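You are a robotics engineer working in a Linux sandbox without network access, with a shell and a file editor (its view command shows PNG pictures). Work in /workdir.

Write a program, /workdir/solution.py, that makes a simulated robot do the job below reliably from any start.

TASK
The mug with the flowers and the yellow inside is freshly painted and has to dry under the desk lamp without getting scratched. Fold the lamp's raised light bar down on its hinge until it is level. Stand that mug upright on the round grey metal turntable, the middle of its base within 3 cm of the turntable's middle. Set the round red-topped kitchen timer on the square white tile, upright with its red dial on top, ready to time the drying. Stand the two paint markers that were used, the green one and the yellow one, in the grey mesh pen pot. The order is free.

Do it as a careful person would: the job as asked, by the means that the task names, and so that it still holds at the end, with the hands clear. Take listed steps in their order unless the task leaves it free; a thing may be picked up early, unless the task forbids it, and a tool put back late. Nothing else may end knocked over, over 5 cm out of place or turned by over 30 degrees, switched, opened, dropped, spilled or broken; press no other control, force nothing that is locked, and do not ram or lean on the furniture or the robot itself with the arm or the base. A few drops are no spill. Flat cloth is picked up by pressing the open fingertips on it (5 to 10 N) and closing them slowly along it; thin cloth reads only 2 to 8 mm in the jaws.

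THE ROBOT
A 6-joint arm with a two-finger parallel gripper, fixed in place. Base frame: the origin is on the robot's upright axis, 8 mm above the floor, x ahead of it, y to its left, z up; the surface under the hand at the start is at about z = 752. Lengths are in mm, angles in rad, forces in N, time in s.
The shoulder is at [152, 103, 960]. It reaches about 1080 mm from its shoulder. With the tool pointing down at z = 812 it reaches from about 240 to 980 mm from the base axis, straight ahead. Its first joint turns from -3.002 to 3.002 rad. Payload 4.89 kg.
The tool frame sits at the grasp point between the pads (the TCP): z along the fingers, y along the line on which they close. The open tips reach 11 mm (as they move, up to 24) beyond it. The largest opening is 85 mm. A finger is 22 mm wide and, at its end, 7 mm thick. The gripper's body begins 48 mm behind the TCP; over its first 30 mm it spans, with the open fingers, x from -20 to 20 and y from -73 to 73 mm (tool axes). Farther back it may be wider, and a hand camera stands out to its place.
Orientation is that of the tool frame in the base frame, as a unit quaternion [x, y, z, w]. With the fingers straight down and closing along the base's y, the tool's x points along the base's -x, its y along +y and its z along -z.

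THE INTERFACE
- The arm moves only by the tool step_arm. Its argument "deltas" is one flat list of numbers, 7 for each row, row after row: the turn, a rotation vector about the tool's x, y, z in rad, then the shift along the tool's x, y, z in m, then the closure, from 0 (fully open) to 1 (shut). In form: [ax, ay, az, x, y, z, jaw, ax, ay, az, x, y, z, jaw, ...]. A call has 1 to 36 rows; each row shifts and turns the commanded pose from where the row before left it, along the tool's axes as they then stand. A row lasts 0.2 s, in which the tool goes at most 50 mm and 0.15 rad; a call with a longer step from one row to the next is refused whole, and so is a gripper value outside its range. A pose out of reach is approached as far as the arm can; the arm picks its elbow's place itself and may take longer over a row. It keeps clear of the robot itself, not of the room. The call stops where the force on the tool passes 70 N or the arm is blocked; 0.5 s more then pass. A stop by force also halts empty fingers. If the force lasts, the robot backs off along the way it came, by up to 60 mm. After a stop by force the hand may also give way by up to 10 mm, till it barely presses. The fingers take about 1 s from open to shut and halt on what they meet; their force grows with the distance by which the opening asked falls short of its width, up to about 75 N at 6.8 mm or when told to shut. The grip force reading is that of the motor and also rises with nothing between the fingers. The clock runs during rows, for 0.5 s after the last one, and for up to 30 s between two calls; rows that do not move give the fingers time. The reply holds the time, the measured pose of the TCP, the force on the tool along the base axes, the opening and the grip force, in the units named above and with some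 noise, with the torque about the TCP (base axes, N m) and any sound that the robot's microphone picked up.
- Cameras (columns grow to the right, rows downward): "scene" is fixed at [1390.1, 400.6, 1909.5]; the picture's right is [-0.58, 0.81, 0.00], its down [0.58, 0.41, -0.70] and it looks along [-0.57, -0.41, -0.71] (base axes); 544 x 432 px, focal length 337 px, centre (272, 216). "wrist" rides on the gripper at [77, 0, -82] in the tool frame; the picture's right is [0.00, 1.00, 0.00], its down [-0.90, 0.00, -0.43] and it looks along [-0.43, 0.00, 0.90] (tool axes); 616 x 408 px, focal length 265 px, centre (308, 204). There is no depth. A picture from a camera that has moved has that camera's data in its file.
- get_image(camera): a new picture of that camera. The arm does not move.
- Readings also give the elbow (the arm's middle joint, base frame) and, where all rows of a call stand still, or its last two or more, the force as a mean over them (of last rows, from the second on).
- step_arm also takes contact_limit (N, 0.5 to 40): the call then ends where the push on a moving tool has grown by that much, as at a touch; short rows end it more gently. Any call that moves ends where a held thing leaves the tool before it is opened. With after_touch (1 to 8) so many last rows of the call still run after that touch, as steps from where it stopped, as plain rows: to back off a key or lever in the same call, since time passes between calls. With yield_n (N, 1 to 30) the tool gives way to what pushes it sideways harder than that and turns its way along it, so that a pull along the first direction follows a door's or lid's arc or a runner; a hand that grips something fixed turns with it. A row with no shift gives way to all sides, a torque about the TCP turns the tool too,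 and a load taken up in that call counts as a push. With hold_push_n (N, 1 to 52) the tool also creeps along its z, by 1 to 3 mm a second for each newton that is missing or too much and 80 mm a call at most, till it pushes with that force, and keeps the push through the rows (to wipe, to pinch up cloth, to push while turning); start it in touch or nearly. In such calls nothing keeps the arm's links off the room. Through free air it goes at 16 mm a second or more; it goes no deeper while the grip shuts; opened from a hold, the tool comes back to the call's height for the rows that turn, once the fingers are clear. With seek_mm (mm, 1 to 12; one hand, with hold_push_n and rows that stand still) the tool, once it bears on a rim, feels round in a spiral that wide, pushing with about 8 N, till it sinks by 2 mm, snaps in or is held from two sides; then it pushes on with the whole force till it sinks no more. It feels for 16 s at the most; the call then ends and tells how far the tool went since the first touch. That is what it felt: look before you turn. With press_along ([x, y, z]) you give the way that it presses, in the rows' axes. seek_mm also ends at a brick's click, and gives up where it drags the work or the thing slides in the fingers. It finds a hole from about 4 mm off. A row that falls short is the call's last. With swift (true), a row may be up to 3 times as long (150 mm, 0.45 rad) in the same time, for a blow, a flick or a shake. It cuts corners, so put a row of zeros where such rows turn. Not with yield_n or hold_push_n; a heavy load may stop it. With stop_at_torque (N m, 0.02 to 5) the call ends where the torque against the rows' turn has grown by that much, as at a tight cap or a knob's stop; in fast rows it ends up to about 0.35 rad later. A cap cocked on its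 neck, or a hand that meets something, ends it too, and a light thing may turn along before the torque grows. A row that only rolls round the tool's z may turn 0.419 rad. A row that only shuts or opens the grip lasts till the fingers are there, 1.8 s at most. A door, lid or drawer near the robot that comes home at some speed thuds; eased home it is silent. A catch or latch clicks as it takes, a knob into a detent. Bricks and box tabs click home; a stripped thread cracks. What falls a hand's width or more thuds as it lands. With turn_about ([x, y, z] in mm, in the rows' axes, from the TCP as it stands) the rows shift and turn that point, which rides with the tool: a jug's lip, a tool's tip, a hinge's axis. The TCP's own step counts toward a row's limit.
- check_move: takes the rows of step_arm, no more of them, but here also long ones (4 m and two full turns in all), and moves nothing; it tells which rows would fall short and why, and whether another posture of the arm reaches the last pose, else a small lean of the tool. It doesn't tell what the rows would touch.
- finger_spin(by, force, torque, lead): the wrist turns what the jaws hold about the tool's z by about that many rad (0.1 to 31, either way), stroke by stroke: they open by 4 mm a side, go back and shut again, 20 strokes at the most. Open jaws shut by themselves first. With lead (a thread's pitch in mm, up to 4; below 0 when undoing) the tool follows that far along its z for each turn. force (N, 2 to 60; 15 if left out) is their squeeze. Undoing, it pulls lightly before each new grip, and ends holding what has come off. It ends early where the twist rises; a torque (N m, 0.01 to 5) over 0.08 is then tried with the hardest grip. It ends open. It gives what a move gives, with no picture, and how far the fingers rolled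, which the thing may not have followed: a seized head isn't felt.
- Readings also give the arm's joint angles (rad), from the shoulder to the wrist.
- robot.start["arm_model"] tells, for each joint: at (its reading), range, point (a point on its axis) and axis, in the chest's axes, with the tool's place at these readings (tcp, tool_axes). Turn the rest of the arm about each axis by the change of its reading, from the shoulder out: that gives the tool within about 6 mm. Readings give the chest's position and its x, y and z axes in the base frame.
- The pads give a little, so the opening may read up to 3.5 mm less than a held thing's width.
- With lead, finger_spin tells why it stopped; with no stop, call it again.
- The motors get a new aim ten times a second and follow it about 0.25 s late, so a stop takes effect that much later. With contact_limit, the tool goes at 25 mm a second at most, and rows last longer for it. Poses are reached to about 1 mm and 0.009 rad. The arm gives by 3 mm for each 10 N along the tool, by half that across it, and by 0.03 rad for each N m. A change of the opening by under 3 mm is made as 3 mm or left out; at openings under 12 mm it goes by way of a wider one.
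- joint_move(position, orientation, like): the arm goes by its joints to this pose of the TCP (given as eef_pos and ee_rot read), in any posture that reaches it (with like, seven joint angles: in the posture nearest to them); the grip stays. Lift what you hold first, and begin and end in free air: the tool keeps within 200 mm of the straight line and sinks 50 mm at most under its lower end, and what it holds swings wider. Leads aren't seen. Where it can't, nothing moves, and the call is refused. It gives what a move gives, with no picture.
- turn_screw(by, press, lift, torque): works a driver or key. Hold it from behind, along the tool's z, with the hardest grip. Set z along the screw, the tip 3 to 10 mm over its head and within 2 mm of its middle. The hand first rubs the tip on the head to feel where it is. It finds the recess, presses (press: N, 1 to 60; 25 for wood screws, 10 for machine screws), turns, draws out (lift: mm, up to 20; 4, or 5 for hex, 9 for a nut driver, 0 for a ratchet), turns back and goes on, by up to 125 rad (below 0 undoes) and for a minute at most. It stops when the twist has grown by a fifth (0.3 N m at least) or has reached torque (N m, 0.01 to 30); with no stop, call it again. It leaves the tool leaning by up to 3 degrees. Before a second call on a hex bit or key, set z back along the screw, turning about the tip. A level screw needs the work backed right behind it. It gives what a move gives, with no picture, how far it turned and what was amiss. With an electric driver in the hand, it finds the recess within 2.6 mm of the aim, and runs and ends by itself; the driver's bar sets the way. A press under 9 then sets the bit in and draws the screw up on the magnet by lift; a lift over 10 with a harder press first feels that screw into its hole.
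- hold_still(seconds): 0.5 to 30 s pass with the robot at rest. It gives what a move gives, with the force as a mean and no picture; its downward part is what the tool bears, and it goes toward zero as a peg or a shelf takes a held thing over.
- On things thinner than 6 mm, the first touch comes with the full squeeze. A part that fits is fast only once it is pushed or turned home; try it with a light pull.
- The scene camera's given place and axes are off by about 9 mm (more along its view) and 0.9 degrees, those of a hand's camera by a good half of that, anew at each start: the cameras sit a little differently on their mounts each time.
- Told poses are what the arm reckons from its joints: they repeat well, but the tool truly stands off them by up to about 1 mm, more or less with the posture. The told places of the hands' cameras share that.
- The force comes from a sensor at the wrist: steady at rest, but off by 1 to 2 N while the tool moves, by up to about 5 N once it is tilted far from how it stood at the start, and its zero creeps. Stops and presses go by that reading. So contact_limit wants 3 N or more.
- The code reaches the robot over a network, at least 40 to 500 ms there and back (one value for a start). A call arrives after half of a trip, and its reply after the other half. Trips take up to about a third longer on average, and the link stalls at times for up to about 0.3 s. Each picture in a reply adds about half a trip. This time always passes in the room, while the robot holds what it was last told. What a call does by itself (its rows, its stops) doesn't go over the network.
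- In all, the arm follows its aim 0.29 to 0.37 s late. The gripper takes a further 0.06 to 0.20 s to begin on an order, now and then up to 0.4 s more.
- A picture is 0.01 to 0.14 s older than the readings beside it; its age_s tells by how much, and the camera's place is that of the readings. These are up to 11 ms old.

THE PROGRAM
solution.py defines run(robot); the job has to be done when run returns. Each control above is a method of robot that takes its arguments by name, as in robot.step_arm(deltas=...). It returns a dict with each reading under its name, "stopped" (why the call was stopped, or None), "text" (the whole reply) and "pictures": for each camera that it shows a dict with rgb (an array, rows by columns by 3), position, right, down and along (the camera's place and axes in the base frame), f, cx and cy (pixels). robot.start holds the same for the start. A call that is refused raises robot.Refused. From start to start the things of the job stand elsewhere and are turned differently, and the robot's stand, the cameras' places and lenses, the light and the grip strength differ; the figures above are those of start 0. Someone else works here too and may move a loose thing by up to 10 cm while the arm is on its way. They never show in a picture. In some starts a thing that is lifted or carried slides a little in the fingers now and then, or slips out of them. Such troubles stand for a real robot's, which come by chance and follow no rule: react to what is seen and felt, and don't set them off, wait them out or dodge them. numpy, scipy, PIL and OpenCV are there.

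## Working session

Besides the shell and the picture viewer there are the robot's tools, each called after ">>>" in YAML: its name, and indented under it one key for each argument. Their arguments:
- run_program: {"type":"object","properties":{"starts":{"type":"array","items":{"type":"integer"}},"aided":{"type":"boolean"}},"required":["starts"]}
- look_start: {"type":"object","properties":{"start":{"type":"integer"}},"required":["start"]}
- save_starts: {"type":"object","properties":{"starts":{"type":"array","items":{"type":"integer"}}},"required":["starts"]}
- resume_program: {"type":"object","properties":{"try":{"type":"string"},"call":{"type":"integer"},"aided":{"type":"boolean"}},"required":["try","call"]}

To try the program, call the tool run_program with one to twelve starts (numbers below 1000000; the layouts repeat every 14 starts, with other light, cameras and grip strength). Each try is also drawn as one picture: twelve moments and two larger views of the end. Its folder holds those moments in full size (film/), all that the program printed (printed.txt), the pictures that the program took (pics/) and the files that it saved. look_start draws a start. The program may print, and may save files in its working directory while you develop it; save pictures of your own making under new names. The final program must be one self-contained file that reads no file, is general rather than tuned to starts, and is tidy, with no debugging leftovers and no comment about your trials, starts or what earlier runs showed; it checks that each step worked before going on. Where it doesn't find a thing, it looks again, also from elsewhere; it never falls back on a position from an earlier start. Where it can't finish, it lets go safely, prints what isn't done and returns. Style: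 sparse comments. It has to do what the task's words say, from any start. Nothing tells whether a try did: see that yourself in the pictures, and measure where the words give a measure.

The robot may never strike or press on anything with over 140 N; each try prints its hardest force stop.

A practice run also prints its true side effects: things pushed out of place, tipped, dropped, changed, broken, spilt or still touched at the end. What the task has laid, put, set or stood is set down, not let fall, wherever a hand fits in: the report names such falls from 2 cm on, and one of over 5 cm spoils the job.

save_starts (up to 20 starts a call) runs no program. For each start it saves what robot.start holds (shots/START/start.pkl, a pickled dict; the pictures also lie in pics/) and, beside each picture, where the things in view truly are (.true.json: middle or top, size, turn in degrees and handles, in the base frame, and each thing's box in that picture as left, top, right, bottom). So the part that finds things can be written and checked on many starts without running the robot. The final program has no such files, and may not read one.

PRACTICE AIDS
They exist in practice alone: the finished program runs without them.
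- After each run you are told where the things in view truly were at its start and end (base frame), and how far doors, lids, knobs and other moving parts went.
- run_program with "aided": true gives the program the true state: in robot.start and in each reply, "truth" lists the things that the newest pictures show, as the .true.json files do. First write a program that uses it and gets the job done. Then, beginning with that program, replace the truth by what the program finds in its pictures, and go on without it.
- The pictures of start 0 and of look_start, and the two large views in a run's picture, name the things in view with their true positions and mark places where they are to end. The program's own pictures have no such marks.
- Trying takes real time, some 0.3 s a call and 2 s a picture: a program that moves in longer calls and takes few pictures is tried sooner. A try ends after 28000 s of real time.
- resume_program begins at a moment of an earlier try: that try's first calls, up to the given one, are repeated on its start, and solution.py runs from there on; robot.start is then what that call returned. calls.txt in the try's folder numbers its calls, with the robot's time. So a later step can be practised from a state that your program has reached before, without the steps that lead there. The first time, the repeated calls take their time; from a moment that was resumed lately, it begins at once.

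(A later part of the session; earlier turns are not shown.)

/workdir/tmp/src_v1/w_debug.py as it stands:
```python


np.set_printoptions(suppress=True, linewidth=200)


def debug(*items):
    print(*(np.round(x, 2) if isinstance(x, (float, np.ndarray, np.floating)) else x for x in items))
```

```bash
cd /workdir && cat src/c_view.py src/d_find.py
```

```text
# ---------------------------------------------------------------- pictures

def ramp(x, low, high):
    return np.clip((x - low) / (high - low), 0, 1)


def balanced(rgb):
    """The picture without its colour cast and at a set brightness; its brighter half is mostly white or grey."""
    image = rgb.astype(np.float32) + 1
    pixels = image[::3, ::3].reshape(-1, 3)
    pixels = pixels[pixels.max(1) <= max(250, np.percentile(pixels.max(1), 10))]
    pixels = pixels[pixels.mean(1) >= np.percentile(pixels.mean(1), 60)]
    image /= np.median(pixels / pixels.mean(1, keepdims=True), axis=0)
    image += ramp(rgb.astype(np.float32), 245, 255) * (image.max(2, keepdims=True) - image)  # channels that are burnt out
    return image * np.float32(220 / np.percentile(image[::3, ::3].mean(2), 80))


def colour_channels(rgb):
    """Soft 0..1 maps of the colours that matter."""
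    image = balanced(rgb)
    hue, _, value = cv2.split(cv2.cvtColor(image / 255, cv2.COLOR_RGB2HSV))
    vivid = (image.max(2) - image.min(2)) / (image.max(2) + 15)

    def tint(centre, sure, none):
        return ramp(np.abs((hue - centre + 180) % 360 - 180), none, sure) * vivid

    light = image.mean(2) / 255
    paper = cv2.blur(cv2.morphologyEx(light, cv2.MORPH_CLOSE, np.ones((11, 11), np.uint8)), (3, 3))
    return {"red": tint(2, 12, 20), "yellow": tint(50, 14, 24), "green": tint(125, 35, 55), "blue": tint(205, 25, 45),
            "warm": tint(25, 30, 45), "vivid": vivid, "shade": 1 - light, "dark": ramp(value, 0.62, 0.42),
            "lines": np.clip(paper - light, 0, 1)}


class View:
    """A wrist picture with its camera's place; mount is the correction to the told place that all views share."""

    def __init__(self, picture, mount, pose, hidden):
        self.rgb = np.asarray(picture["rgb"], np.uint8)
        self.mount = mount
        self.told_eye = np.array(picture["position"], float)
        self.told_axes = np.array([picture["right"], picture["down"], picture["along"]], float).T
        self.f, self.centre = float(picture["f"]), np.array([picture["cx"], picture["cy"]]) - 0.5
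        self.channels = colour_channels(self.rgb)
        self.pose, self.hidden = pose, hidden
        self.remount()

    def camera(self, mount):
        return self.told_eye + self.told_axes @ mount[3:], self.told_axes @ turn(mount[:3])

    def remount(self):
        """Takes over the newest correction and masks what the hand and its load hide."""
        self.eye, self.axes = self.camera(self.mount)
        covered = np.zeros(self.rgb.shape[:2], np.uint8)
        spheres = carried(self.hidden, self.pose[0][None], self.pose[1][None])[0]
        spots, depth = self.project(spheres[:, :3])
        for spot, d, radius in zip(spots, depth, spheres[:, 3]):
            if d > radius + 12:
                stretch = np.sqrt(1 + ((spot - self.centre) ** 2).sum() / self.f ** 2)
                cv2.circle(covered, tuple(int(x) for x in spot), int(self.f * (radius + 2.5) / d * stretch), 1, -1)
        near = cv2.dilate(covered, np.ones((31, 31), np.uint8)) > 0
        parts, _ = ndimage.label((near & (self.rgb.max(2) < 75)) | (covered > 0))
        covered = np.isin(parts, np.unique(parts[covered > 0])).astype(np.uint8)
        self.free = 1.0 - cv2.dilate(covered, np.ones((5, 5), np.uint8)).astype(np.float32)

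    def project(self, X):
        local = (X - self.eye) @ self.axes
        return self.centre + self.f * local[..., :2] / np.maximum(local[..., 2:], 1e-3), local[..., 2]

    def read(self, image, spots):
        flat = np.clip(spots.reshape(-1, 2), -10, 5000).astype(np.float32)
        flat = np.pad(flat, ((0, -len(flat) % 512), (0, 0))).reshape(-1, 512, 2)
        values = cv2.remap(image, flat, None, cv2.INTER_LINEAR, borderValue=0)
        return values.ravel()[:spots.size // 2].reshape(spots.shape[:-1])

    def sample(self, channel, X):
        """The channel at these points, and whether each is in plain view."""
        spots, depth = self.project(X)
        return self.read(self.channels[channel], spots), (self.read(self.free, spots) > 0.99) & (depth > 20)


def calibrate(views):
    """Finds how the camera truly sits on the hand, from features matched between the views."""
    sift, matcher = cv2.SIFT_create(contrastThreshold=0.02, enable_precise_upscale=True), cv2.BFMatcher()
    features = []
    for view in views:
        mask = cv2.erode((view.free > 0).astype(np.uint8), np.ones((9, 9), np.uint8))
        keys, looks = sift.detectAndCompute(cv2.cvtColor(view.rgb, cv2.COLOR_RGB2GRAY), mask)
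        rays = np.array([[*(np.array(key.pt) - view.centre) / view.f, 1.0] for key in keys])
        features.append((rays, np.array([key.size for key in keys]), looks))
    pairs = []
    for i, j in itertools.combinations(range(len(views)), 2):
        if min(len(features[i][0]), len(features[j][0])) < 10 or np.linalg.norm(views[i].eye - views[j].eye) < 30:
            continue
        good = [(a.queryIdx, a.trainIdx) for a, b in matcher.knnMatch(features[i][2], features[j][2], k=2)
                if a.distance < 0.75 * b.distance]
        if len(good) >= 6:
            a, b = np.array(good).T
            sharp = 1 / np.hypot(1, np.maximum(features[i][1][a], features[j][1][b]) / 5)
            pairs.append((i, j, features[i][0][a], features[j][0][b], sharp))
    if len(pairs) < 4:
        return False

    def misses(mount):
        cameras = [view.camera(mount) for view in views]
        out = []
        for i, j, a, b, sharp in pairs:
            a, b = unit(a) @ cameras[i][1].T, unit(b) @ cameras[j][1].T
            base = unit(cameras[j][0] - cameras[i][0])
            na, nb = np.cross(base, a), np.cross(base, b)
            out.append(views[i].f * sharp * (na * b).sum(1) / np.sqrt((na ** 2).sum(1) + (nb ** 2).sum(1) + 1e-6))
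        return np.concatenate(out)

    spread = np.array([0.008] * 3 + [4.0] * 3)
    mount = np.zeros(6)
    for scale in (3.0, 1.0, 0.4):
        keep = np.abs(misses(mount)) < 5 * scale
        mount = least_squares(lambda m: np.r_[misses(m)[keep], 0.3 * m / spread], mount, loss="cauchy",
                              f_scale=scale, x_scale=spread).x
    if (np.abs(misses(mount)) < 0.6).sum() < 80 or np.abs(mount / spread).max() > 5:
        return False
    views[0].mount[:] = mount
    for view in views:
        view.remount()
    return True


# ---------------------------------------------------------------- finding things
# A thing's place is (x, y, z of its foot, yaw). A search over flattened views finds it roughly;
# fitting its outline to the edges in the pictures makes that exact.


def patch(x0, x1, y0, y1, both_sides=False):
    points = np.mgrid[x0:x1 + 0.1:1.0, y0:y1 + 0.1:1.0].reshape(2, -1).T
    return np.vstack([points, points * [1, -1]]) if both_sides else points


def ring(inner, outer):
    points = patch(-outer, outer, -outer, outer)
    radius = np.hypot(*points.T)
    return points[(radius >= inner) & (radius <= outer)]


def circle_edge(radius):
    normals = heading(np.linspace(0, 2 * np.pi, 360, endpoint=False))[:, :2]
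    return np.c_[normals * radius, normals]


def sides_edge(x0, x1, y):
    points = patch(x0, x1, y, y, True)
    return np.c_[points, np.tile([0.0, 1.0], (len(points), 1))]


def square_edge(a, b):
    return np.vstack([sides_edge(4 - a, a - 4, b), sides_edge(4 - b, b - 4, a)[:, [1, 0, 3, 2]]])


def drum_outline(low, high):
    """The silhouette of an upright drum between two circles (radius, z): points, tangents and outward normals."""
    def outline(eye):
        out = heading(np.linspace(0, 2 * np.pi, 48, endpoint=False))
        facing = (out @ eye - high[0]) * (high[1] - low[1]) + (eye[2] - high[1]) * (low[0] - high[0]) > 0
        X = np.where(facing[:, None], out * low[0] + UP * low[1], out * high[0] + UP * high[1])
        return X, np.cross(UP, out), out
    return outline


def slab_outline(a, b, low, high):
    def outline(eye):
        sides = []
        for out, half, length in zip(heading(np.arange(4) * np.pi / 2), (a, b, a, b), (b, a, b, a)):
            along = np.cross(UP, out)
            X = out * half + UP * (low if out @ eye > half else high) + np.outer(np.linspace(-0.8, 0.8, 12) * length, along)
            sides.append((X, np.tile(along, (12, 1)), np.tile(out, (12, 1))))
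        return tuple(np.vstack(part) for part in zip(*sides))
    return outline


def beam_outline(a, b, side, half_side, half_other):
    """The two silhouette edges of a straight bar of oblong section."""
    a, b, side = (np.asarray(v, float) for v in (a, b, side))
    along = unit(b - a)
    corners = np.array([side * i * half_side + np.cross(along, side) * j * half_other for i in (-1, 1) for j in (-1, 1)])

    def outline(eye):
        ray = a - eye - along * ((a - eye) @ along)
        across = unit(np.cross(along, ray))
        spread = (corners @ across) / ((corners + ray) @ unit(ray))
        line = np.linspace(a, b, 24)
        X = np.vstack([line + corners[spread.argmax()], line + corners[spread.argmin()]])
        return X, np.tile(along, (48, 1)), np.repeat([across, -across], 24, 0)
    return outline


def pen_outline(eye):
    along, middle = np.array([1.0, 0, 0]), UP * PEN_R
    across = unit(np.cross(along, eye - middle))
    line = np.linspace(middle + along * (PEN_COLLAR + 4), middle + along * (PEN_FOOT - 6), 16)
    X, T, N = [line + across * PEN_R, line - across * PEN_R], [np.tile(along, (32, 1))], [np.repeat([across, -across], 16, 0)]
    crown = np.cross(across, along)
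    for x, way in ((PEN_COLLAR, -1), (PEN_FOOT - 1, 1)):
        if way < 0 and eye[0] > x + 1.2 * np.hypot(eye[1], eye[2]) or way > 0 and eye[0] < x - 1.2 * np.hypot(eye[1], eye[2]):
            continue
        lift = PEN_R * 0.9 * (-0.8 if way > 0 and eye[0] > x else 1)
        X.append(middle + along * x + crown * lift + np.outer(np.linspace(-2.5, 2.5, 5), across))
        T.append(np.tile(across, (5, 1)))
        N.append(np.tile(along * way, (5, 1)))
    return np.vstack(X), np.vstack(T), np.vstack(N)


@dataclass
class Cue:
    """A channel's mean over some points at some height; it counts in full from about this level on."""
    weight: float
    channel: str
    level: float
    height: float
    points: np.ndarray


@dataclass
class Look:
    """What a thing looks like: cues for the search, and an outline for the fit with its channel and contrast."""
    cues: list
    outline: object
    channel: str
    contrast: float
    turns: bool = False
    flip: float = 0.0

    @property
    def parts(self):
        return [(standing, self.outline, self.channel, self.contrast)]


def pen_look(colour, level):
    return Look([Cue(0.8, colour, level, 8, patch(PEN_COLLAR + 3, PEN_FOOT - 3, -3, 3)),
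                 Cue(0.15, colour, level / 2, 8, patch(PEN_TOP + 1, PEN_TOP + 3, -3, 3)),
                 Cue(0.2, "edge", 0.5, 7, sides_edge(PEN_TOP + 6, PEN_COLLAR - 4, PEN_R)),
                 Cue(0.15, colour, level, 8, patch(PEN_FOOT - 14, PEN_FOOT - 3, -3, 3)),
                 Cue(-1.0, "vivid", 0.3, 8, patch(PEN_COLLAR, PEN_FOOT, 11, 16, True)),
                 Cue(-0.5, "vivid", 0.4, 8, patch(PEN_TOP + 10, PEN_COLLAR - 6, -4, 4)),
                 Cue(-0.3, colour, level, 8, patch(PEN_FOOT + 6, PEN_FOOT + 16, -3, 3))],
                pen_outline, colour, 0.1, True, PEN_COLLAR + PEN_FOOT)


LOOKS = {
    "turntable": Look([Cue(1.1, "edge", 0.7, WHEEL_H, circle_edge(WHEEL_R)), Cue(0.2, "vivid", 0.3, WHEEL_H, ring(0, 12)),
                       Cue(-1.0, "vivid", 0.4, WHEEL_H, ring(30, 85))],
                      drum_outline((WHEEL_R, WHEEL_H - 2), (WHEEL_R, WHEEL_H - 1)), "any", 0.025),
    "pot": Look([Cue(1.1, "edge", 1.0, POT_H - 1, circle_edge(POT_R)), Cue(0.35, "edge", 0.5, POT_FLOOR, circle_edge(POT_R - 3)),
                 Cue(0.7, "shade", 1.0, POT_H, ring(35, 39)), Cue(-0.7, "shade", 1.0, POT_H, ring(45, 50)),
                 Cue(-1.0, "vivid", 0.8, POT_H, ring(0, 38))],
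                drum_outline((POT_R - 1, 1), (POT_R, POT_H - 2)), "shade", 0.03),
    "tile": Look([Cue(0.8, "edge", 0.8, TILE_H, square_edge(TILE_HALF, TILE_HALF)),
                  Cue(0.25, "warm", 0.07, TILE_H, patch(-43, 14, 30, 43)), Cue(0.2, "blue", 0.1, TILE_H, patch(22, 28, 30, 43)),
                  Cue(0.1, "lines", 0.15, TILE_H, patch(35, 42, 30, 43)), Cue(-1.0, "vivid", 0.25, TILE_H, patch(-45, 45, -45, 12))],
                 slab_outline(TILE_HALF, TILE_HALF, TILE_H, TILE_H), "light", 0.02, True),
    "timer": Look([Cue(1.2, "red", 0.5, 57, ring(0, 25)), Cue(-1.0, "red", 0.3, 55, ring(38, 46))],
                  drum_outline((TIMER_R, 49.5), (TIMER_R - 1, 55.5)), "red", 0.15),
    "mug": Look([Cue(1.25, "yellow", 0.6, MUG_H, ring(24, 38)), Cue(-1.0, "yellow", 0.4, MUG_H, ring(47, 56))],
                drum_outline((MUG_R, MUG_H - 2), (MUG_R - 0.5, MUG_H - 0.5)), "yellow", 0.15),
    "green marker": pen_look("green", 0.17),
    "yellow marker": pen_look("yellow", 0.45),
    "lamp": Look([Cue(0.6, "edge", 0.7, LAMP_BASE[2], square_edge(*LAMP_BASE[:2])), Cue(0.8, "dark", 1.0, LAMP_BASE[2], patch(-48, 48, -72, 72)),
                  Cue(-0.4, "dark", 1.0, LAMP_BASE[2], patch(-4, 4, 40, 60)), Cue(-0.6, "dark", 1.0, 0, patch(70, 90, -80, 80)),
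                  Cue(-0.5, "vivid", 1.0, LAMP_BASE[2], patch(-48, 48, -72, 72))],
                 slab_outline(*LAMP_BASE[:2], 3.6, LAMP_BASE[2] - 0.5), "shade", 0.08, True, 0.1),
    "sponge": Look([Cue(1.1, "green", 0.25, SPONGE[2], patch(-40, 40, -27, 27))],
                   slab_outline(*SPONGE[:2], SPONGE[2] - 6, SPONGE[2]), "green", 0.08, True),
}
GOOD_MATCH, SURE_MATCH = 0.74, 0.9


def flatten(views, channel, z, xs, ys):
    """The views' mean of a channel on the level plane z, and where any of them sees that plane.

    The channel "edge" is complex: the brightness slope's direction, doubled so that its sign drops out.
    """
    X = np.dstack([*np.meshgrid(xs, ys), np.full((len(ys), len(xs)), z)])
    total, weight = np.zeros(X.shape[:2]), np.zeros(X.shape[:2])
    for view in views:
        spots, depth = view.project(X)
        seen = (view.read(view.free, spots) > 0.99) & (depth > 20)
        if not seen.any():
            continue
        blur = max(0.35 * (xs[1] - xs[0]) * view.f / max(np.median(depth[seen]), 100), 0.3)
        values = view.read(cv2.GaussianBlur(view.channels["shade" if channel == "edge" else channel], (0, 0), blur), spots)
        if channel == "edge":
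            smooth = cv2.GaussianBlur(values, (0, 0), 0.6)
            slope = (cv2.Sobel(smooth, cv2.CV_32F, 1, 0) + 1j * cv2.Sobel(smooth, cv2.CV_32F, 0, 1)) / 8
            values = slope ** 2 / (np.abs(slope) ** 2 + 0.012 ** 2)
            seen = ndimage.binary_erosion(seen, iterations=2)
        near = seen * (300 / np.linalg.norm(X - view.eye, axis=2)) ** 3
        total, weight = total + values * near, weight + near
    return total / np.maximum(weight, 1e-6), (weight > 0).astype(np.float32)


def stencil(points, yaw, cell, values=1.0):
    spots = points[:, :2] @ turn(UP * yaw)[:2, :2].T / cell
    half = int(np.abs(spots).max()) + 2
    size, corner = 2 * half + 1, np.floor(spots).astype(int)
    kernel = np.zeros(size * size)
    for dx, dy in itertools.product((0, 1), repeat=2):
        share = np.prod(1 - np.abs(spots - corner - (dx, dy)), axis=1) * values / len(points)
        kernel += np.bincount((corner[:, 1] + dy + half) * size + corner[:, 0] + dx + half, share, size * size)
    return kernel.reshape(size, size).astype(np.float32)


def scan(look, views, table, centre, span, cell, yaws, count):
    """The best few matches (score, place) on a grid of this cell size."""
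    xs, ys = (c + np.arange(-(span + 100) // cell, (span + 100) // cell + 1) * cell for c in centre[:2])
    X, Y = np.meshgrid(xs, ys)
    inside = (np.hypot(X - centre[0], Y - centre[1]) <= span) & (np.hypot(X, Y) < 1200) & (X > 180)
    maps = {(channel, height): flatten(views, channel, table + height, xs, ys)
            for channel, height in {(cue.channel, cue.height) for cue in look.cues}}

    def match(image, cue, yaw, values=1.0):
        kernel = stencil(cue.points, yaw, cell, values)
        return cv2.filter2D(image.astype(np.float32), -1, kernel, borderType=cv2.BORDER_CONSTANT)

    best, best_yaw = np.full(X.shape, -1.0), np.zeros(X.shape)
    for yaw in yaws:
        main = look.cues[0]
        score, cover = 0.0, match(maps[main.channel, main.height][1], main, yaw)
        for cue in look.cues:
            image = maps[cue.channel, cue.height][0]
            if cue.channel == "edge":
                double = 2 * (np.arctan2(cue.points[:, 3], cue.points[:, 2]) + yaw)
                mean = match(image.real, cue, yaw, np.cos(double)) + match(image.imag, cue, yaw, np.sin(double))
            else:
                mean = match(image, cue, yaw)
            score += cue.weight * np.tanh(mean / np.maximum(cover, 0.7) / cue.level)
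        score = np.where(inside & (cover > 0.4), score, -1.0)
        best_yaw[score > best] = yaw
        best = np.maximum(best, score)
    matches = []
    for _ in range(count):
        at = np.unravel_index(best.argmax(), best.shape)
        if best[at] > 0:
            matches.append((float(best[at]), np.array([X[at], Y[at], table, wrap(best_yaw[at])])))
        best[np.hypot(X - X[at], Y - Y[at]) < 40] = -1
    return matches


def search(look, views, table, centre, span):
    """The best few matches (score, place) within span of centre."""
    yaws = np.arange(48 if look.turns else 1) * 2 * np.pi / 48
    matches = []
    for _, place in scan(look, views, table, centre, span, 5.0, yaws, 3):
        near = place[3] + np.array([-0.06, 0.0, 0.06] if look.turns else [0.0])
        matches += scan(look, views, table, place, 10, 2.5, near, 1)
        if look.flip:
            other = place[:3] + heading(place[3]) * look.flip
            matches += scan(look, views, table, other, 10, 2.5, near + np.pi, 1)
    return matches


def standing(place):
    return place[:3], turn(UP * place[3])


def edge_points(view, X, T, N, channel, contrast, reach):
    """For outline points: which are in view, which meet an edge within reach (mm), where, and the edge's normal."""
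    spots, depth = view.project(X)
    normal = unit((view.project(X + T)[0] - spots)[:, ::-1] * [1, -1] + 1e-9)
    normal *= np.where(((view.project(X + N)[0] - spots) * normal).sum(1) < 0, -1, 1)[:, None]
    pixels = float(np.clip(reach * view.f / max(np.median(depth), 30), 2.0, 30))
    steps = np.arange(-np.ceil(pixels) - 1.5, np.ceil(pixels) + 1.6, 0.5)
    lines = spots[:, None] + steps[None, :, None] * normal[:, None]
    seen = (view.read(view.free, lines).min(1) > 0.99) & (depth > 20)
    profile = view.read(view.channels["shade" if channel in ("any", "light") else channel], lines)
    drop = profile[:, :-4] - profile[:, 4:]
    drop = {"any": np.abs(drop), "light": -drop}.get(channel, drop)
    steps = steps[2:-2]
    peak = 1 + (drop * np.exp(-0.5 * (steps / pixels) ** 2))[:, 1:-1].argmax(1)
    before, top, after = (drop[np.arange(len(X)), peak + i] for i in (-1, 0, 1))
    nudge = np.clip(0.25 * (after - before) / np.maximum(2 * top - before - after, 1e-4), -0.5, 0.5)
    return seen, seen & (top > contrast), spots + (steps[peak] + nudge)[:, None] * normal, normal


def fit(parts, views, start, spread, reaches=(7.0, 4.0, 2.5)):
    """Moves a place so that its outlines lie on edges; returns it and the share of the outline that does.

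    parts are (frame, outline, channel, contrast), frame giving origin and axes for a place.
    """
    place = start = np.array(start, float)
    spread = np.array(spread, float)
    for reach in reaches:
        found, visible = [], 0
        for view, (frame, outline, channel, contrast) in itertools.product(views, parts):
            origin, axes = frame(place)
            X, T, N = outline((view.eye - origin) @ axes)
            seen, met, spots, normal = edge_points(view, origin + X @ axes.T, T @ axes.T, N @ axes.T, channel, contrast, reach)
            visible += seen.sum()
            if met.any():
                found.append((view, frame, X[met], spots[met], normal[met]))
        if sum(len(item[2]) for item in found) < 12:
            return place, 0.0

        def misses(p):
            frames = {frame: frame(p) for frame, *_ in parts}
            return np.concatenate([((view.project(frames[frame][0] + X @ frames[frame][1].T)[0] - spots) * normal).sum(1)
                                   for view, frame, X, spots, normal in found])

        place = least_squares(lambda p: np.r_[misses(p), (p - start) / spread], place, loss="soft_l1",
                              f_scale=0.5, x_scale=spread).x
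    return place, float((np.abs(misses(place)) < 1.5).sum() / visible)


def agreement(name, view, place):
    """The share of the thing's outline in view that lies on edges, if the thing is at this place."""
    fitted, share = fit(LOOKS[name].parts, [view], place, (3, 3, 1.5, 0.01), (5.0, 2.5))
    return share if apart(fitted, place) < 5 else 0.0


def colour_along(views, channel, X, level):
    """How strongly each view shows the channel on each line of points (the last but one axis of X)."""
    shares = []
    for view in views:
        values, seen = view.sample(channel, X)
        shares.append((np.tanh(values / level) * seen).sum(-1) / np.maximum(seen.sum(-1), X.shape[-2] / 2))
    return np.array(shares)


def flowers(place, views):
    """How much paint the wall of a mug at this place shows."""
    paint = [0.0]
    for view in views:
        if apart(view.eye, place) > 0.3 * (view.eye[2] - place[2]) + MUG_R:
            out = heading(bearing(view.eye - place[:3]) + np.linspace(-0.9, 0.9, 15))
            wall = place[:3] + out[:, None] * MUG_R + np.outer(np.linspace(25, 65, 9), UP)
            paint.append(colour_along([view], "vivid", wall.reshape(-1, 3), 0.5)[0])
    return max(paint)


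def handle_bearing(place, views):
    """The way that the mug's yellow handle points; where no view shows it, it is behind the mug."""
    angles = np.linspace(-np.pi, np.pi, 72, endpoint=False)
    X = place[:3] + heading(angles)[:, None] * np.linspace(52, 70, 6)[:, None] + UP * (MUG_H - 14)
    yellow = colour_along(views, "yellow", X, 0.5)
    narrow = (yellow - np.maximum(np.roll(yellow, 3, 1), np.roll(yellow, -3, 1))).clip(0).sum(0)
    return angles[narrow.argmax()] if narrow.max() > 0.25 else bearing(place[:3] - views[-1].eye)


def marker_in_pot(name, pot, views):
    """The marker as a rod that stands in the pot, or None; it has to show in two of the views."""
    grid = np.mgrid[-32:33:4.0, -32:33:4.0, 0:1].reshape(3, -1).T
    grid = grid[np.linalg.norm(grid, axis=1) <= POT_R - PEN_R - 1] + pot[:3]
    feet = np.repeat(grid, len(grid), 0) + UP * POT_FLOOR
    ways = unit(np.tile(grid, (len(grid), 1)) + UP * POT_H - feet)
    look, length, barrel = LOOKS[name], PEN_FOOT - PEN_TOP, np.linspace(8, PEN_FOOT - PEN_COLLAR - 3, 12)
    shares = [colour_along(views, look.channel, feet[:, None] + ways[:, None] * along[:, None], look.cues[0].level)
              for along in (barrel, length - barrel)]
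    score = np.maximum(*(np.sqrt(np.sort(share, 0)[-2:].prod(0)) for share in shares))
    best = score.argmax()
    debug(name, "in pot", score[best], feet[best] - pot[:3], ways[best])
    return Rod(feet[best], feet[best] + ways[best] * length, PEN_R + 2) if score[best] > 0.35 else None


def bar_frame(lamp):
    """The hinge and the bar's axes, for a lamp's place with the bar's angle as its fifth number."""
    return lamp[:3] + UP * POLE_H, turn(UP * lamp[3]) @ turn([0, -lamp[4], 0])


BAR_PART = (bar_frame, beam_outline([40, 0, 0.7], [300, 0, 0.7], [0, 1, 0], 14.5, 4.7), "shade", 0.06)
LAMP_PARTS = [*LOOKS["lamp"].parts, BAR_PART,
              (standing, beam_outline([0, 0, 70], [0, 0, 340], [1, 0, 0], 7.4, 11.9), "shade", 0.03)]


def fit_lamp(place, views):
    """The lamp's place with the bar's angle, or None."""
    angles = np.radians(np.arange(-10.0, 90.0, 1.0))
    ways = np.outer(np.cos(angles), heading(place[3])) + np.outer(np.sin(angles), UP)
    X = place[:3] + UP * POLE_H + ways[:, None] * np.linspace(60, 300, 25)[:, None]
    dark = colour_along(views, "dark", X, 1.0).sum(0)
    ridge = ndimage.gaussian_filter1d(dark - ndimage.grey_opening(dark, 21), 1.0)
    lamp, _ = fit(LAMP_PARTS, views, np.r_[place[:4], angles[ridge.argmax()]], (10, 10, 0.3, 0.03, 0.1), (12, 7, 4, 2.5))
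    _, share = fit([BAR_PART], views, lamp, (0.01, 0.01, 0.01, 1e-5, 1e-5), (2.5,))
    return lamp if share > 0.5 else None
```

```bash
cd /workdir && cat src/e_desk.py src/w_debug.py
```

```text
# ---------------------------------------------------------------- the desk

# A sweep over the space in front of the robot: the camera's place above the desk, its aim on the desk, its yaw.
SURVEY = [((400, -60, 560), (640, -230), -0.6), ((430, -140, 450), (520, -120), -1.5), ((580, -40, 450), (740, -120), 0.2),
          ((430, 120, 480), (560, 40), 1.2), ((640, 160, 480), (820, 160), -0.9), ((700, 360, 440), (860, 400), 1.7),
          ((640, 330, 500), (840, 330), 0.4)]
WHOLE_DESK = (700.0, 50.0), 750.0
OVER_THE_DESK = np.array([1000.0, 50.0])


class Desk:
    """Where the things are, kept up to date from the wrist camera."""

    def __init__(self, robot, arm):
        self.robot, self.arm = robot, arm
        self.mount, self.calibrated = np.zeros(6), False
        self.table = TABLE_GUESS
        self.places, self.potted = {}, {}
        self.bar = None
        self.first = self.view(robot.start)

    def view(self, reply):
        return View(reply["pictures"]["wrist"], self.mount, self.arm.pose, self.arm.hand())

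    def snap(self):
        return self.view(self.robot.get_image(camera="wrist"))

    def shapes(self, name):
        place = self.places[name]
        foot, ahead = place[:3], heading(place[3])
        if name in MARKERS:
            return [Rod(foot + UP * PEN_R + ahead * PEN_TOP, foot + UP * PEN_R + ahead * PEN_FOOT, PEN_R)]
        if name == "mug":
            grip = foot + ahead * (MUG_HANDLE - 10) + UP * (MUG_H - 16)
            return [Drum(foot + UP * MUG_H, MUG_R, MUG_WALL), Rod(grip - ahead * 25, grip, 11), Rod(grip, grip - UP * 60, 11)]
        if name == "lamp":
            hinge = foot + UP * POLE_H
            angles = np.linspace(0, 1.3, 10) if self.bar is None else [self.bar]
            return [Block(foot, place[3], np.add(LAMP_BASE, 2)), Block(foot, place[3], (12, 65, 28)), Rod(foot, hinge, 18),
                    *(Rod(hinge, hinge + BAR_LENGTH * (ahead * np.cos(a) + UP * np.sin(a)), 22) for a in angles)]
        return [{"timer": Drum(foot + UP * TIMER_H, TIMER_R), "turntable": Drum(foot + UP * WHEEL_H, WHEEL_R),
                 "pot": Drum(foot + UP * POT_H, POT_R, 3.0), "sponge": Block(foot, place[3], SPONGE),
                 "tile": Block(foot, place[3], (TILE_HALF, TILE_HALF, TILE_H))}[name]]

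    def obstacles(self, *but):
        things = [shape for name in self.places if name not in but for shape in self.shapes(name)]
        return [Plane(UP * (self.table - 30 * ("table" in but)), UP), *things, *self.potted.values()]

    def inner_spots(self):
        """Spots between the things, which are sure to be over the desk."""
        return [a + (b - a) * share for a, b in itertools.combinations(self.places.values(), 2) for share in (0.25, 0.5, 0.75)]

    def ground(self, name, place):
        """The height of what a thing at this place stands on."""
        if name in ("mug", "timer", *MARKERS):
            for support, height in (("turntable", WHEEL_H), ("tile", TILE_H)):
                if support in self.places and self.shapes(support)[0].distance(at_height(place, self.table)) < 0:
                    return self.table + height
        return self.table

    def locate(self, name, views, centre, span, doubt=0.03, needed=GOOD_MATCH):
        """The thing's place within span of centre, or None; doubt is how far its height may be off."""
        look, wheel = LOOKS[name], self.places.get("turntable")
        matches = search(look, views, self.table, centre, span)
        if wheel is not None and self.ground(name, wheel) > self.table and apart(wheel, centre) < span + WHEEL_R:
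            matches += search(look, views, self.table + WHEEL_H, wheel, WHEEL_R)
        matches = [(score, place) for score, place in matches if abs(self.ground(name, place) - place[2]) < 10]
        self.score = max([m[0] for m in matches], default=0)  # DEBUG
        matches = [(score + (2 * flowers(place, views) if name == "mug" else 0), place)
                   for score, place in matches if score > needed]
        for _, place in sorted(matches, key=lambda match: -match[0]):
            place[2] = self.ground(name, place)
            place, share = fit(look.parts, views, place, (10, 10, doubt, 0.1 if look.turns else 1e-4))
            self.share = share  # DEBUG
            if share > 0.45:
                if name == "mug":
                    place[3] = handle_bearing(place, views)
                return place
        return None

    def still_there(self, name, view, LOG=False):
        if LOG: debug("  still_there", name, agreement(name, view, self.places[name]))
        return agreement(name, view, self.places[name]) > 0.6

    def survey(self, offset=(0, 0, 0)):
        """Looks over the whole desk for everything that has no place yet."""
        views = [] if self.calibrated else [self.first]
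        for eye, aim, yaw in SURVEY:
            pose = looking(np.add(eye, offset) + UP * self.table, at_height(aim, self.table), yaw)
            with suppress(Trouble):
                if self.arm.clearances([pose], self.obstacles(), self.arm.hand()).min() > 30:
                    self.arm.travel(pose, self.obstacles())
                    views.append(self.snap())
        self.calibrated = self.calibrated or calibrate(views)
        if not self.places:
            for names in (("timer", "mug"), ("timer", "mug", "turntable", *MARKERS)):
                found = [self.locate(name, views, *WHOLE_DESK, doubt=15) for name in names]
                heights = [place[2] for place in found if place is not None and abs(place[2] - self.table) < 35]
                self.table = float(np.median(heights or [self.table]))
                debug("table", self.table, np.array(heights), self.calibrated, self.mount * [57, 57, 57, 1, 1, 1])
        for name in LOOKS:
            if name not in self.places and name not in self.potted:
                place = self.locate(name, views, *WHOLE_DESK)
                debug("survey", name, place, self.score)
                if place is not None:
                    self.places[name] = place

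    def look_at(self, name, distance, side=None):
        target = self.places[name][:3] + UP * LOOKS[name].cues[0].height
        self.arm.travel(self.arm.viewpoint(target, distance, self.obstacles(), side), self.obstacles())
        return self.snap()

    def review(self, view, wanted, span=140.0):
        """Notes what this picture shows to have moved; tells whether it shows the wanted thing."""
        for name, old in self.places.items():
            distance = np.linalg.norm(view.eye - old[:3])
            if name != wanted and distance < 480 and not self.still_there(name, view):
                new = self.locate(name, [view], old, span, needed=SURE_MATCH)
                if new is not None and apart(new, old) > 3 + 0.02 * distance:
                    debug("  MOVED", name, new - old, self.score, self.share)
                    self.places[name] = new
        unmoved = self.still_there(wanted, view, True)
        new = self.locate(wanted, [view], self.places[wanted], 40.0 if unmoved else span)
        debug("  review", wanted, None if new is None else new - self.places[wanted], self.score, self.share)
        if new is not None and agreement(wanted, view, new) > agreement(wanted, view, self.places[wanted]) - 0.15:
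            self.places[wanted] = new
        return unmoved or new is not None

    def find(self, name):
        """Looks for the thing from close by, then from farther off and other sides, then over the whole desk."""
        close = {"lamp": (380, 0.0), "turntable": (290, None)}.get(name, (240, None))
        for offset in ((0, 0, 0), (-50, 60, -60), None):
            for distance, side, span in ((*close, 140), (430, None, 300), (340, 0.6, 250), (340, -0.6, 250)):
                with suppress(NoWay):
                    if name in self.places:
                        view = self.look_at(name, distance, side)
                        if self.review(view, name, span):
                            return view
            if offset is not None:
                self.places.pop(name, None)
                self.survey(offset)
        raise Missing(f"the {name} is not to be seen")

    def find_potted(self):
        """Looks into the pot from three sides and notes which markers stand in it."""
        self.find("pot")
        views = [self.look_at("pot", 230, side) for side in (1.2, 0.0, -1.2)]
        rods = {name: marker_in_pot(name, self.places["pot"], views) for name in MARKERS}
        self.potted = {name: rod for name, rod in rods.items() if rod is not None}
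        for name in self.potted:
            self.places.pop(name, None)

    def find_lamp(self):
        """Measures the hinge and the bar's angle from above the lamp's base and from two places beside the bar."""
        views = [self.find("lamp")]
        place = self.places["lamp"]
        hinge, ahead, across = place[:3] + UP * POLE_H, heading(place[3]), lamp_axis(place)
        for along, out, up in ((30, 350, 130), (220, 360, 290), (120, 300, 200), (-40, 400, 260)):
            eye, target = hinge + ahead * along - across * out + UP * up, hinge + ahead * 90 + UP * 60
            pose = looking(eye, target, bearing(target - eye))
            with suppress(NoWay):
                if self.arm.clearances([pose], self.obstacles(), self.arm.hand()).min() > 30:
                    self.arm.travel(pose, self.obstacles())
                    views.append(self.snap())
            lamp = fit_lamp(place, views) if len(views) > 2 else None
            if lamp is not None:
                debug("lamp", lamp[:3], np.degrees(lamp[3:]))
                self.places["lamp"], self.bar = lamp[:4], lamp[4]
                return lamp
        raise Trouble("the lamp's bar is not to be seen")


def lamp_axis(place):
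    """The hinge's axis, pointing away from the robot."""
    axis = heading(place[3] + np.pi / 2)
    return axis * np.sign(axis[:2] @ place[:2])


np.set_printoptions(suppress=True, linewidth=200)


def debug(*items):
    with open("log.txt", "a") as f:
        print(*(np.round(x, 2) if isinstance(x, (float, np.ndarray, np.floating)) else x for x in items), file=f)


def dump(tag, view, place, n=[0]):
    import pickle
    n[0] += 1
    picture = dict(rgb=view.rgb, position=view.told_eye, right=view.told_axes[:, 0], down=view.told_axes[:, 1],
                   along=view.told_axes[:, 2], f=view.f, cx=view.centre[0] + 0.5, cy=view.centre[1] + 0.5)
    pickle.dump((tag, picture, view.mount.copy(), view.pose, view.hidden, place), open(f"glance{n[0]:02d}.pkl", "wb"))
    return view
```

```bash
cd /workdir && cat src/f_job.py; cat t16.py; cat tools.py; cat edit.py
```

```text
# ---------------------------------------------------------------- the job

# The opening to ask for, and the least and the most that it reads with the thing in the fingers.
HOLDS = {"timer": (55.0, 58.0, 66.0), "mug": (0.0, 3.0, 14.0), **dict.fromkeys(MARKERS, (0.0, 10.0, 16.0))}


def same_place(name, a, b):
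    return apart(a, b) < 5 and (name not in MARKERS or abs(wrap(a[3] - b[3])) < 0.08)


def corner(width):
    """The fingertip's corner on the camera's side, in the tool frame; it is the lowest when the tool leans."""
    return np.array([11.0, 0.0, tip_reach(width)])


def from_above(cost, width, pose, depth):
    """A grasp with the fingers this deep beside the thing; it is lifted so far that it cannot slide onto the desk."""
    ready = moved(pose, UP * max(70, depth + 35))
    return Move(cost, width, ready, ready, pose, moved(pose, UP * max(30, depth + 10)))


def timer_grasps(place):
    for swing in np.arange(-1.8, 1.81, 0.15):
        pose = place[:3] + UP * (12 + tip_reach(2 * TIMER_R)), tool_frame(bearing(place) + swing)
        yield from_above(3 * abs(swing), OPEN, pose, TIMER_H - 12)


def mug_grasps(place):
    """A pinch on the rim that spares the paint: deep on the bare wall beside the handle, else above the flowers."""
    for side, off, tilt, depth in itertools.product((1, -1), np.arange(0.7, np.pi, 0.2), (0.3, 0.42, 0.55, 0.7, 0.85), (36, 30, 24, 18)):
        out = place[3] + side * off
        yaw = out - side * np.pi / 2
        swing = wrap(yaw - bearing(place))
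        if abs(swing) < 1.3 and (off < 0.8 or depth < 20):
            R = tool_frame(yaw, tilt)
            pinch = place[:3] + heading(out) * (MUG_R - MUG_WALL / 2) + UP * (MUG_H - depth)
            pinch += heading(yaw) * (4 + depth / 2 * np.tan(tilt) - 11 / np.cos(tilt))
            yield from_above(abs(swing) + tilt + 0.3 * (36 - depth), 33.0, (pinch - R @ corner(MUG_WALL), R), depth)


def marker_grasps(place):
    """A grip near one end; the tool leans toward the end that is to go down, by choice not the cap's."""
    for end, inset, tilt, width in itertools.product((1, -1), (20, 30, 40), (0.62, 0.72, 0.48, 0.33, 0.2), (34.0, 26.0)):
        if inset < 14 + 42 * tilt:  # else the hand would meet the pot's rim
            R = tool_frame(place[3] + (end < 0) * np.pi, tilt)
            spot = place[:3] + heading(place[3]) * (PEN_TOP + inset if end > 0 else PEN_FOOT - inset)
            cost = 11 * (end < 0) + 0.2 * (inset - 20) + 8 * abs(tilt - 0.62) + 0.2 * (34 - width)
            yield from_above(cost, width, (spot - R @ corner(width), R), 2 * PEN_R)


@dataclass
class Hold:
    """What the fingers hold and how wide they read; the move that took it, the pose as measured and its place then."""
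    name: str
    width: float
    move: Move
    grasp: tuple
    place: np.ndarray

    @property
    def lift(self):
        return self.move.leave[0] - self.move.pose[0]

    def load(self, body, spots):
        """body are the thing's spheres in its own frame."""
        p, R = self.grasp
        X = body[:, :3] @ turn(UP * self.place[3]).T + self.place[:3] - p
        return Load(np.c_[X @ R, body[:, 3]], np.c_[(X - self.lift + UP * 25) @ R, body[:, 3]], spots)


def stand_moves(hold, spot, peek):
    """Ways to stand the held thing on the spot; peek shifts the last look along the tool's x."""
    (p, R), lift = hold.grasp, hold.lift
    ahead = wrap(bearing(spot) - bearing(-R[:, 0]))
    for swing in np.arange(-1.8, 1.81, 0.15):
        Q = turn(UP * (ahead + swing))
        pose = spot + Q @ (p - hold.place[:3]), Q @ R
        ready = moved(pose, lift + peek * heading(bearing(pose[1][:, 0])))
        cost = 2 * abs(swing) + abs(ahead + swing)
        yield Move(cost, hold.move.width, ready, moved(pose, lift), pose, moved(pose, UP * 75))


def pot_moves(hold, pot):
    """Ways to stand the held marker in the pot, leaning toward the rim; to one side leaves room for the next."""
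    (p, Q), along = hold.grasp, heading(hold.place[3])
    way = np.sign(along @ Q[:, 2])
    end = (hold.place[:3] + UP * PEN_R + along * (PEN_FOOT if way > 0 else PEN_TOP) - p) @ Q
    inward = bearing(OVER_THE_DESK - pot[:2])
    for swing, aside, out in itertools.product(np.arange(-2.4, 2.41, 0.3), (1.2, -1.2, 0.6, -0.6, 0.0), (12, 22)):
        yaw = inward + swing
        lean = -heading(yaw + aside)
        R = turn(np.cross(UP, lean) * (24 - out) / POT_H) @ tool_frame(yaw, -np.arccos(way * along @ Q[:, 2]))
        pose = pot[:3] + UP * POT_FLOOR + lean * out - R @ end, R
        above = moved(pose, UP * (POT_H + 34))
        cost = 2 * (1.2 - abs(aside)) + 0.1 * (out - 12) + 2 * abs(swing)
        yield Move(cost, 24.0, moved(above, heading(yaw) * 115), above, pose, moved(pose, -R[:, 2] * 85))


class Job:
    def __init__(self, robot):
        self.arm = Arm(robot)
        self.desk = Desk(robot, self.arm)
        self.hold = None

    def check_hold(self):
        _, least, most = HOLDS[self.hold.name]
        if not least < self.arm.width < most or abs(self.arm.width - self.hold.width) > 2.5:
            raise Trouble(f"the {self.hold.name} is not firmly in the fingers")

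    def approach(self, name, moves, but, enough):
        """Goes to where the best move begins, until a last picture from there shows that nothing has moved."""
        arm, desk, hidden = self.arm, self.desk, False
        for _ in range(6):
            before = dict(desk.places)
            move = arm.begin(arm.ranked(moves(before[name]), desk.obstacles(*but), enough), desk.obstacles())
            debug("  move", name, move.cost, move.width, move.pose[0], np.degrees(split_turn(*move.pose)),
                  arm.clearances([move.ready, move.above, move.pose], desk.obstacles(*but), arm.hand(move.width)).min())
            if self.hold:
                self.check_hold()
            if not desk.review(desk.snap(), name) and not hidden:
                desk.find(name)
                hidden = same_place(name, before[name], desk.places[name])
            elif all(same_place(other, before[other], desk.places[other]) for other in before):
                desk.places[name] = before[name]
                return move
        raise Trouble(f"the {name} does not stay where it is")

    def pick(self, name, grasps, body):
        """Takes the thing and lifts it; body are its spheres in its own frame."""
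        arm, desk = self.arm, self.desk
        but = ("table",) if name == "mug" else ("table", name)
        for last in (False, True):
            desk.find(name)
            move = self.approach(name, grasps, but, {"mug": 6, "timer": 25}.get(name, 12))
            touch = arm.lower(move.pose, 4.0, beyond=9.0 if name in MARKERS else 0.0)
            debug("  touch", touch)
            if (touch is None or touch > 6) if name in MARKERS else touch is not None:
                raise Trouble(f"the fingers did not come down beside the {name}")
            if name in MARKERS:
                arm.shift(UP * 2.2)
            if last or desk.still_there(name, dump(name, desk.snap(), desk.places[name]), True):
                break
            arm.go(move.ready, speed=70.0)
        place = desk.places[name] + [0, 0, touch or 0, 0]
        arm.grip(HOLDS[name][0])
        debug("  gripped", name, arm.width, arm.reading["grasp_force"], arm.reading["t"])
        self.hold = Hold(name, arm.width, move, arm.pose, place)
        del desk.places[name]
        self.check_hold()
        arm.load = self.hold.load(body, desk.inner_spots())
        arm.go(move.leave, speed=70.0)
        self.check_hold()
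        return self.hold

    def put(self, support, moves, enough, force):
        """Sets the held thing down by touch, lets go and draws the hand off; returns the thing's new origin and axes."""
        arm, hold = self.arm, self.hold
        for last in (False, False, True):
            move = self.approach(support, moves, ("table",) if support == "pot" else ("table", support), enough)
            arm.go(move.above, speed=100.0)
            self.check_hold()
            touch = arm.lower(move.pose, force, beyond=6.0, careful=14.0)
            debug("  put touch", touch, arm.width, arm.reading["contact_force"])
            self.check_hold()
            if touch is not None and touch < max(25, hold.lift[2] - 10) and (last or self.rests_on(support, touch)):
                p, Q = arm.pose[0], arm.pose[1] @ hold.grasp[1].T
                self.let_go(move.width)
                arm.go(moved(move.leave, UP * touch), speed=70.0)
                return p + Q @ (hold.place[:3] - hold.grasp[0]), Q @ turn(UP * hold.place[3])
            arm.go(move.above, speed=70.0)
        raise Trouble(f"the {hold.name} did not come to stand on the {support}")

    def rests_on(self, support, touch):
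        """Whether the touch was on the support; the hand hides the pot, whose floor is known by its height."""
        return touch > -0.85 * POT_FLOOR if support == "pot" else self.desk.still_there(support, dump(support, self.desk.snap(), self.desk.places[support]), True)

    def let_go(self, width):
        self.arm.grip(width)
        self.hold = self.arm.load = None

    def put_back(self):
        """Lowers the held thing where it was taken from, or else right here."""
        arm, hold = self.arm, self.hold
        with suppress(Trouble):
            if apart(arm.pose[0], hold.grasp[0]) > 10:
                arm.travel(moved(hold.move.leave, UP * 20), self.desk.obstacles())
            if arm.lower(hold.grasp, 4.0, careful=18.0) is not None:
                return
        if arm.bears:
            arm.lower((at_height(arm.pose[0], self.desk.table), arm.aim[1]), 4.0)

    def recover(self):
        """After a failed step: sets down what is still held, opens the hand and lifts it clear."""
        arm, desk, hold = self.arm, self.desk, self.hold
        if hold:
            if arm.bears:
                with suppress(Trouble):
                    self.put_back()
            self.let_go(hold.move.width)
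            desk.places[hold.name] = hold.place + [*(arm.pose[0] - hold.grasp[0])[:2], 0, 0]
        arm.shift(UP * np.clip(desk.table + 250 - arm.pose[0][2], 0, 100), speed=70.0)

    def stand(self, name, grasps, body, support, height, peek):
        self.desk.find(support)
        hold = self.pick(name, grasps, body)
        foot, axes = self.put(support, lambda place: stand_moves(hold, place[:3] + UP * height, peek), 25, 4.5)
        self.desk.places[name] = np.r_[foot, bearing(axes[:, 0])]

    def stands_on(self, name, support, tolerance):
        """Whether pictures show the thing upright within this distance of the support's middle."""
        desk = self.desk
        if name not in desk.places or support not in desk.places or apart(desk.places[name], desk.places[support]) > 100:
            return False
        if not desk.review(desk.find(name), support):
            desk.find(support)
        debug("stands_on", name, apart(desk.places[name], desk.places[support]))
        return apart(desk.places[name], desk.places[support]) < tolerance

    def set_timer(self):
        self.stand("timer", timer_grasps, drum_spheres(TIMER_R, TIMER_H), "tile", TILE_H, -50)

    def set_mug(self):
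        body = np.vstack([drum_spheres(MUG_R, MUG_H), beads([62, 0, 35], [62, 0, 68], 22)])
        self.stand("mug", mug_grasps, body, "turntable", WHEEL_H, 40)

    def pot_marker(self, name):
        body = beads([PEN_TOP + PEN_R, 0, PEN_R], [PEN_FOOT - PEN_R, 0, PEN_R], PEN_R)
        self.desk.find("pot")
        hold = self.pick(name, marker_grasps, body)
        origin, axes = self.put("pot", partial(pot_moves, hold), 8, 3.5)
        self.desk.potted[name] = Rod(*(origin + axes @ [x, 0, PEN_R] for x in (PEN_TOP, PEN_FOOT)), 2 * PEN_R)

    def in_pot(self, *names):
        if any(name in self.desk.potted or name not in self.desk.places for name in names):
            self.desk.find_potted()
        return all(name in self.desk.potted for name in names)

    def fold_lamp(self):
        """Clamps the bar and leads it round its hinge, so that the light lamp is neither pushed nor tipped."""
        arm, desk = self.arm, self.desk
        lamp = np.r_[desk.places["lamp"], desk.bar]
        across = lamp_axis(lamp)

        def clamp(angle, place=lamp):
            hinge, axes = bar_frame(np.r_[place[:4], angle])
            return hinge + axes[:, 0] * 180 - across * 8, np.c_[-axes[:, 0], np.cross(axes[:, 0], across), across]

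        arc = [clamp(angle) for angle in np.linspace(lamp[4], 0.0, 2 + int(abs(lamp[4]) / 0.035))]
        if arm.clearances(arc, desk.obstacles("lamp"), hand_spheres(40), 0.03).min() < 10:
            raise Trouble("the lamp's bar is out of reach")
        arm.grip(45)
        arm.travel(moved(arc[0], -across * 90), desk.obstacles())
        seen, share = fit([BAR_PART], [desk.snap()], lamp, (3, 3, 0.3, 0.01, 0.01), (6.0, 3.0))
        off = (clamp(seen[4], seen)[0] - arc[0][0]) @ arc[0][1]
        debug("  bar", share, off)
        if share < 0.5 or abs(off[1]) > 5 or abs(off[2]) > 25:
            raise Trouble("the lamp's bar is not where it was")
        try:
            if arm.feel(arc[0], 3.0, 25.0):
                raise Trouble("the fingers met the lamp's bar")
            arm.grip(0)
            debug("  clamp", arm.width, arm.reading["contact_force"])
            if not 7 < arm.width < 16:
                raise Trouble("the fingers missed the lamp's bar")
            stopped = arm.follow(arc[1:], 40.0, trust=0.0)
            debug("  arc", arm.width, arm.reading["contact_force"])
            if stopped:
                raise Trouble(f"the bar did not follow ({stopped})")
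            stopped = arm.follow([clamp(-0.012)], 10.0, trust=0.0, contact_limit=8.0)
            debug("  end", stopped, arm.reading["contact_force"])
        finally:
            arm.grip(45)
            arm.shift(-across * 90, speed=80.0)

    def lamp_level(self):
        return abs(self.desk.find_lamp()[4]) < np.radians(2.5)

    def achieve(self, done, act):
        """Acts until the pictures show the step done; tells whether they do."""
        for attempts_left in range(5, -1, -1):
            try:
                if done():
                    return True
                if attempts_left:
                    act()
            except Trouble as trouble:
                print(f"Trouble: {trouble}.")
                debug("TROUBLE", trouble, self.arm.reading["t"], self.arm.width, self.arm.pose[0])
                with suppress(Trouble):
                    self.recover()
                if isinstance(trouble, Missing):
                    break
        return False

    def run(self):
        steps = {
            "the timer on the tile": (lambda: self.stands_on("timer", "tile", 15), self.set_timer),
            "the mug on the turntable": (lambda: self.stands_on("mug", "turntable", 22), self.set_mug),
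            **{f"the {name} in the pen pot": (partial(self.in_pot, name), partial(self.pot_marker, name)) for name in MARKERS},
            "the lamp's bar level": (self.lamp_level, self.fold_lamp),
        }
        self.desk.survey()
        with suppress(Trouble):
            self.desk.find_lamp()
        for _ in range(2):  # the second round checks that everything still holds
            undone = [goal for goal, step in steps.items() if not self.achieve(*step)]
        with suppress(Trouble):
            self.arm.grip(OPEN)
            self.arm.travel(self.desk.first.pose, self.desk.obstacles())
        print(f"Not done: {', '.join(undone)}." if undone else "Done.")


def run(robot):
    Job(robot).run()
# offline survey on stored runs
from t9 import *
import sys
def debug(*a): pass
import dev; dev.debug=debug
def survey_of(d):
    s=int(d.split('_')[-1]); zt,t=tr(s); r=FakeRobot(s); arm=Arm(r); D=Desk(r,arm)
    P=runpics('/workdir/'+d)[:8]; V=[View(p,D.mount,toolpose(p),hand_spheres(85)) for p in P]
    f=f'tmp/m_{s}.npy'
    if os.path.exists(f):
        D.mount[:]=np.load(f); [v.remount() for v in V]
    else:
        assert calibrate(V); np.save(f,D.mount)
    return s,zt,t,D,V
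if __name__=='__main__':
  seen={}
  for d in sorted(glob.glob('data/r02[2-9]_*')+glob.glob('data/r03*')): seen[int(d.split('_')[-1])]=d
  S=sorted(seen) if sys.argv[1] in 'ab' else [int(x) for x in sys.argv[1:]]
  if sys.argv[1] in 'ab': S=S['ab'.index(sys.argv[1])::2]
  for s in S:
    s,zt,t,D,V=survey_of(seen[s]); D.table=zt; out=[]
    for n in LOOKS:
        if n=='sponge': continue
        p=D.locate(n,V,*WHOLE_DESK)
        if p is not None: D.places[n]=p
        out.append(f"{n[:4]} {D.score:.2f}/{D.share:.2f} "+('NONE' if p is None else f'{apart(p,t[n]):4.1f}'))
    print(f'{s:3d}',' | '.join(out),flush=True)
import pickle, json, numpy as np, cv2, glob, os
def load(s):
    return pickle.load(open(f'/workdir/shots/{s}/start.pkl','rb'))
def truth(s):
    T={}
    for c in ('scene','wrist'):
        for t in json.load(open(f'/workdir/shots/{s}/pics/000_{c}.true.json'))['things']:
            T.setdefault(t['name'],t)
    return T
def save(n,rgb): cv2.imwrite(n,np.ascontiguousarray(rgb[...,::-1]))
def montage(ims,cols):
    h=max(i.shape[0] for i in ims); w=max(i.shape[1] for i in ims)
    rows=(len(ims)+cols-1)//cols
    M=np.zeros((rows*h,cols*w,3),np.uint8)
    for k,i in enumerate(ims):
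        if i.ndim==2: i=np.dstack([i]*3)
        M[k//cols*h:k//cols*h+i.shape[0],k%cols*w:k%cols*w+i.shape[1]]=i
    return M
def runpics(run,cam='wrist'):
    out=[]
    d=run if run.startswith('/') else f'/workdir/runs/{run}'
    for f in sorted(glob.glob(f'{d}/pics/*_{cam}.png')):
        j=json.load(open(f[:-4]+'.json')); d={k:(np.array(v) if isinstance(v,list) else v) for k,v in j.items()}
        d['rgb']=cv2.imread(f)[...,::-1].copy(); d['name']=os.path.basename(f)[:-4]; out.append(d)
    return out
def sheet(run,idx=None,cols=3,k=1.0,out='/workdir/tmp/a.png'):
    P=runpics(run); ims=[]
    for i in (range(len(P)) if idx is None else idx):
        im=cv2.resize(P[i]['rgb'],None,fx=k,fy=k,interpolation=cv2.INTER_AREA); cv2.putText(im,f"{i}:{P[i]['name']}",(3,14),0,0.5,(0,0,255),1); ims.append(im)
    save(out,montage(ims,cols))
def sub(f,a,b):
    s=open(f).read(); assert s.count(a)==1,(f,a,s.count(a)); open(f,'w').write(s.replace(a,b))
def between(f,a,b,new):
    s=open(f).read(); i=s.index(a); j=s.index(b,i); open(f,'w').write(s[:i]+new+s[j:])
```

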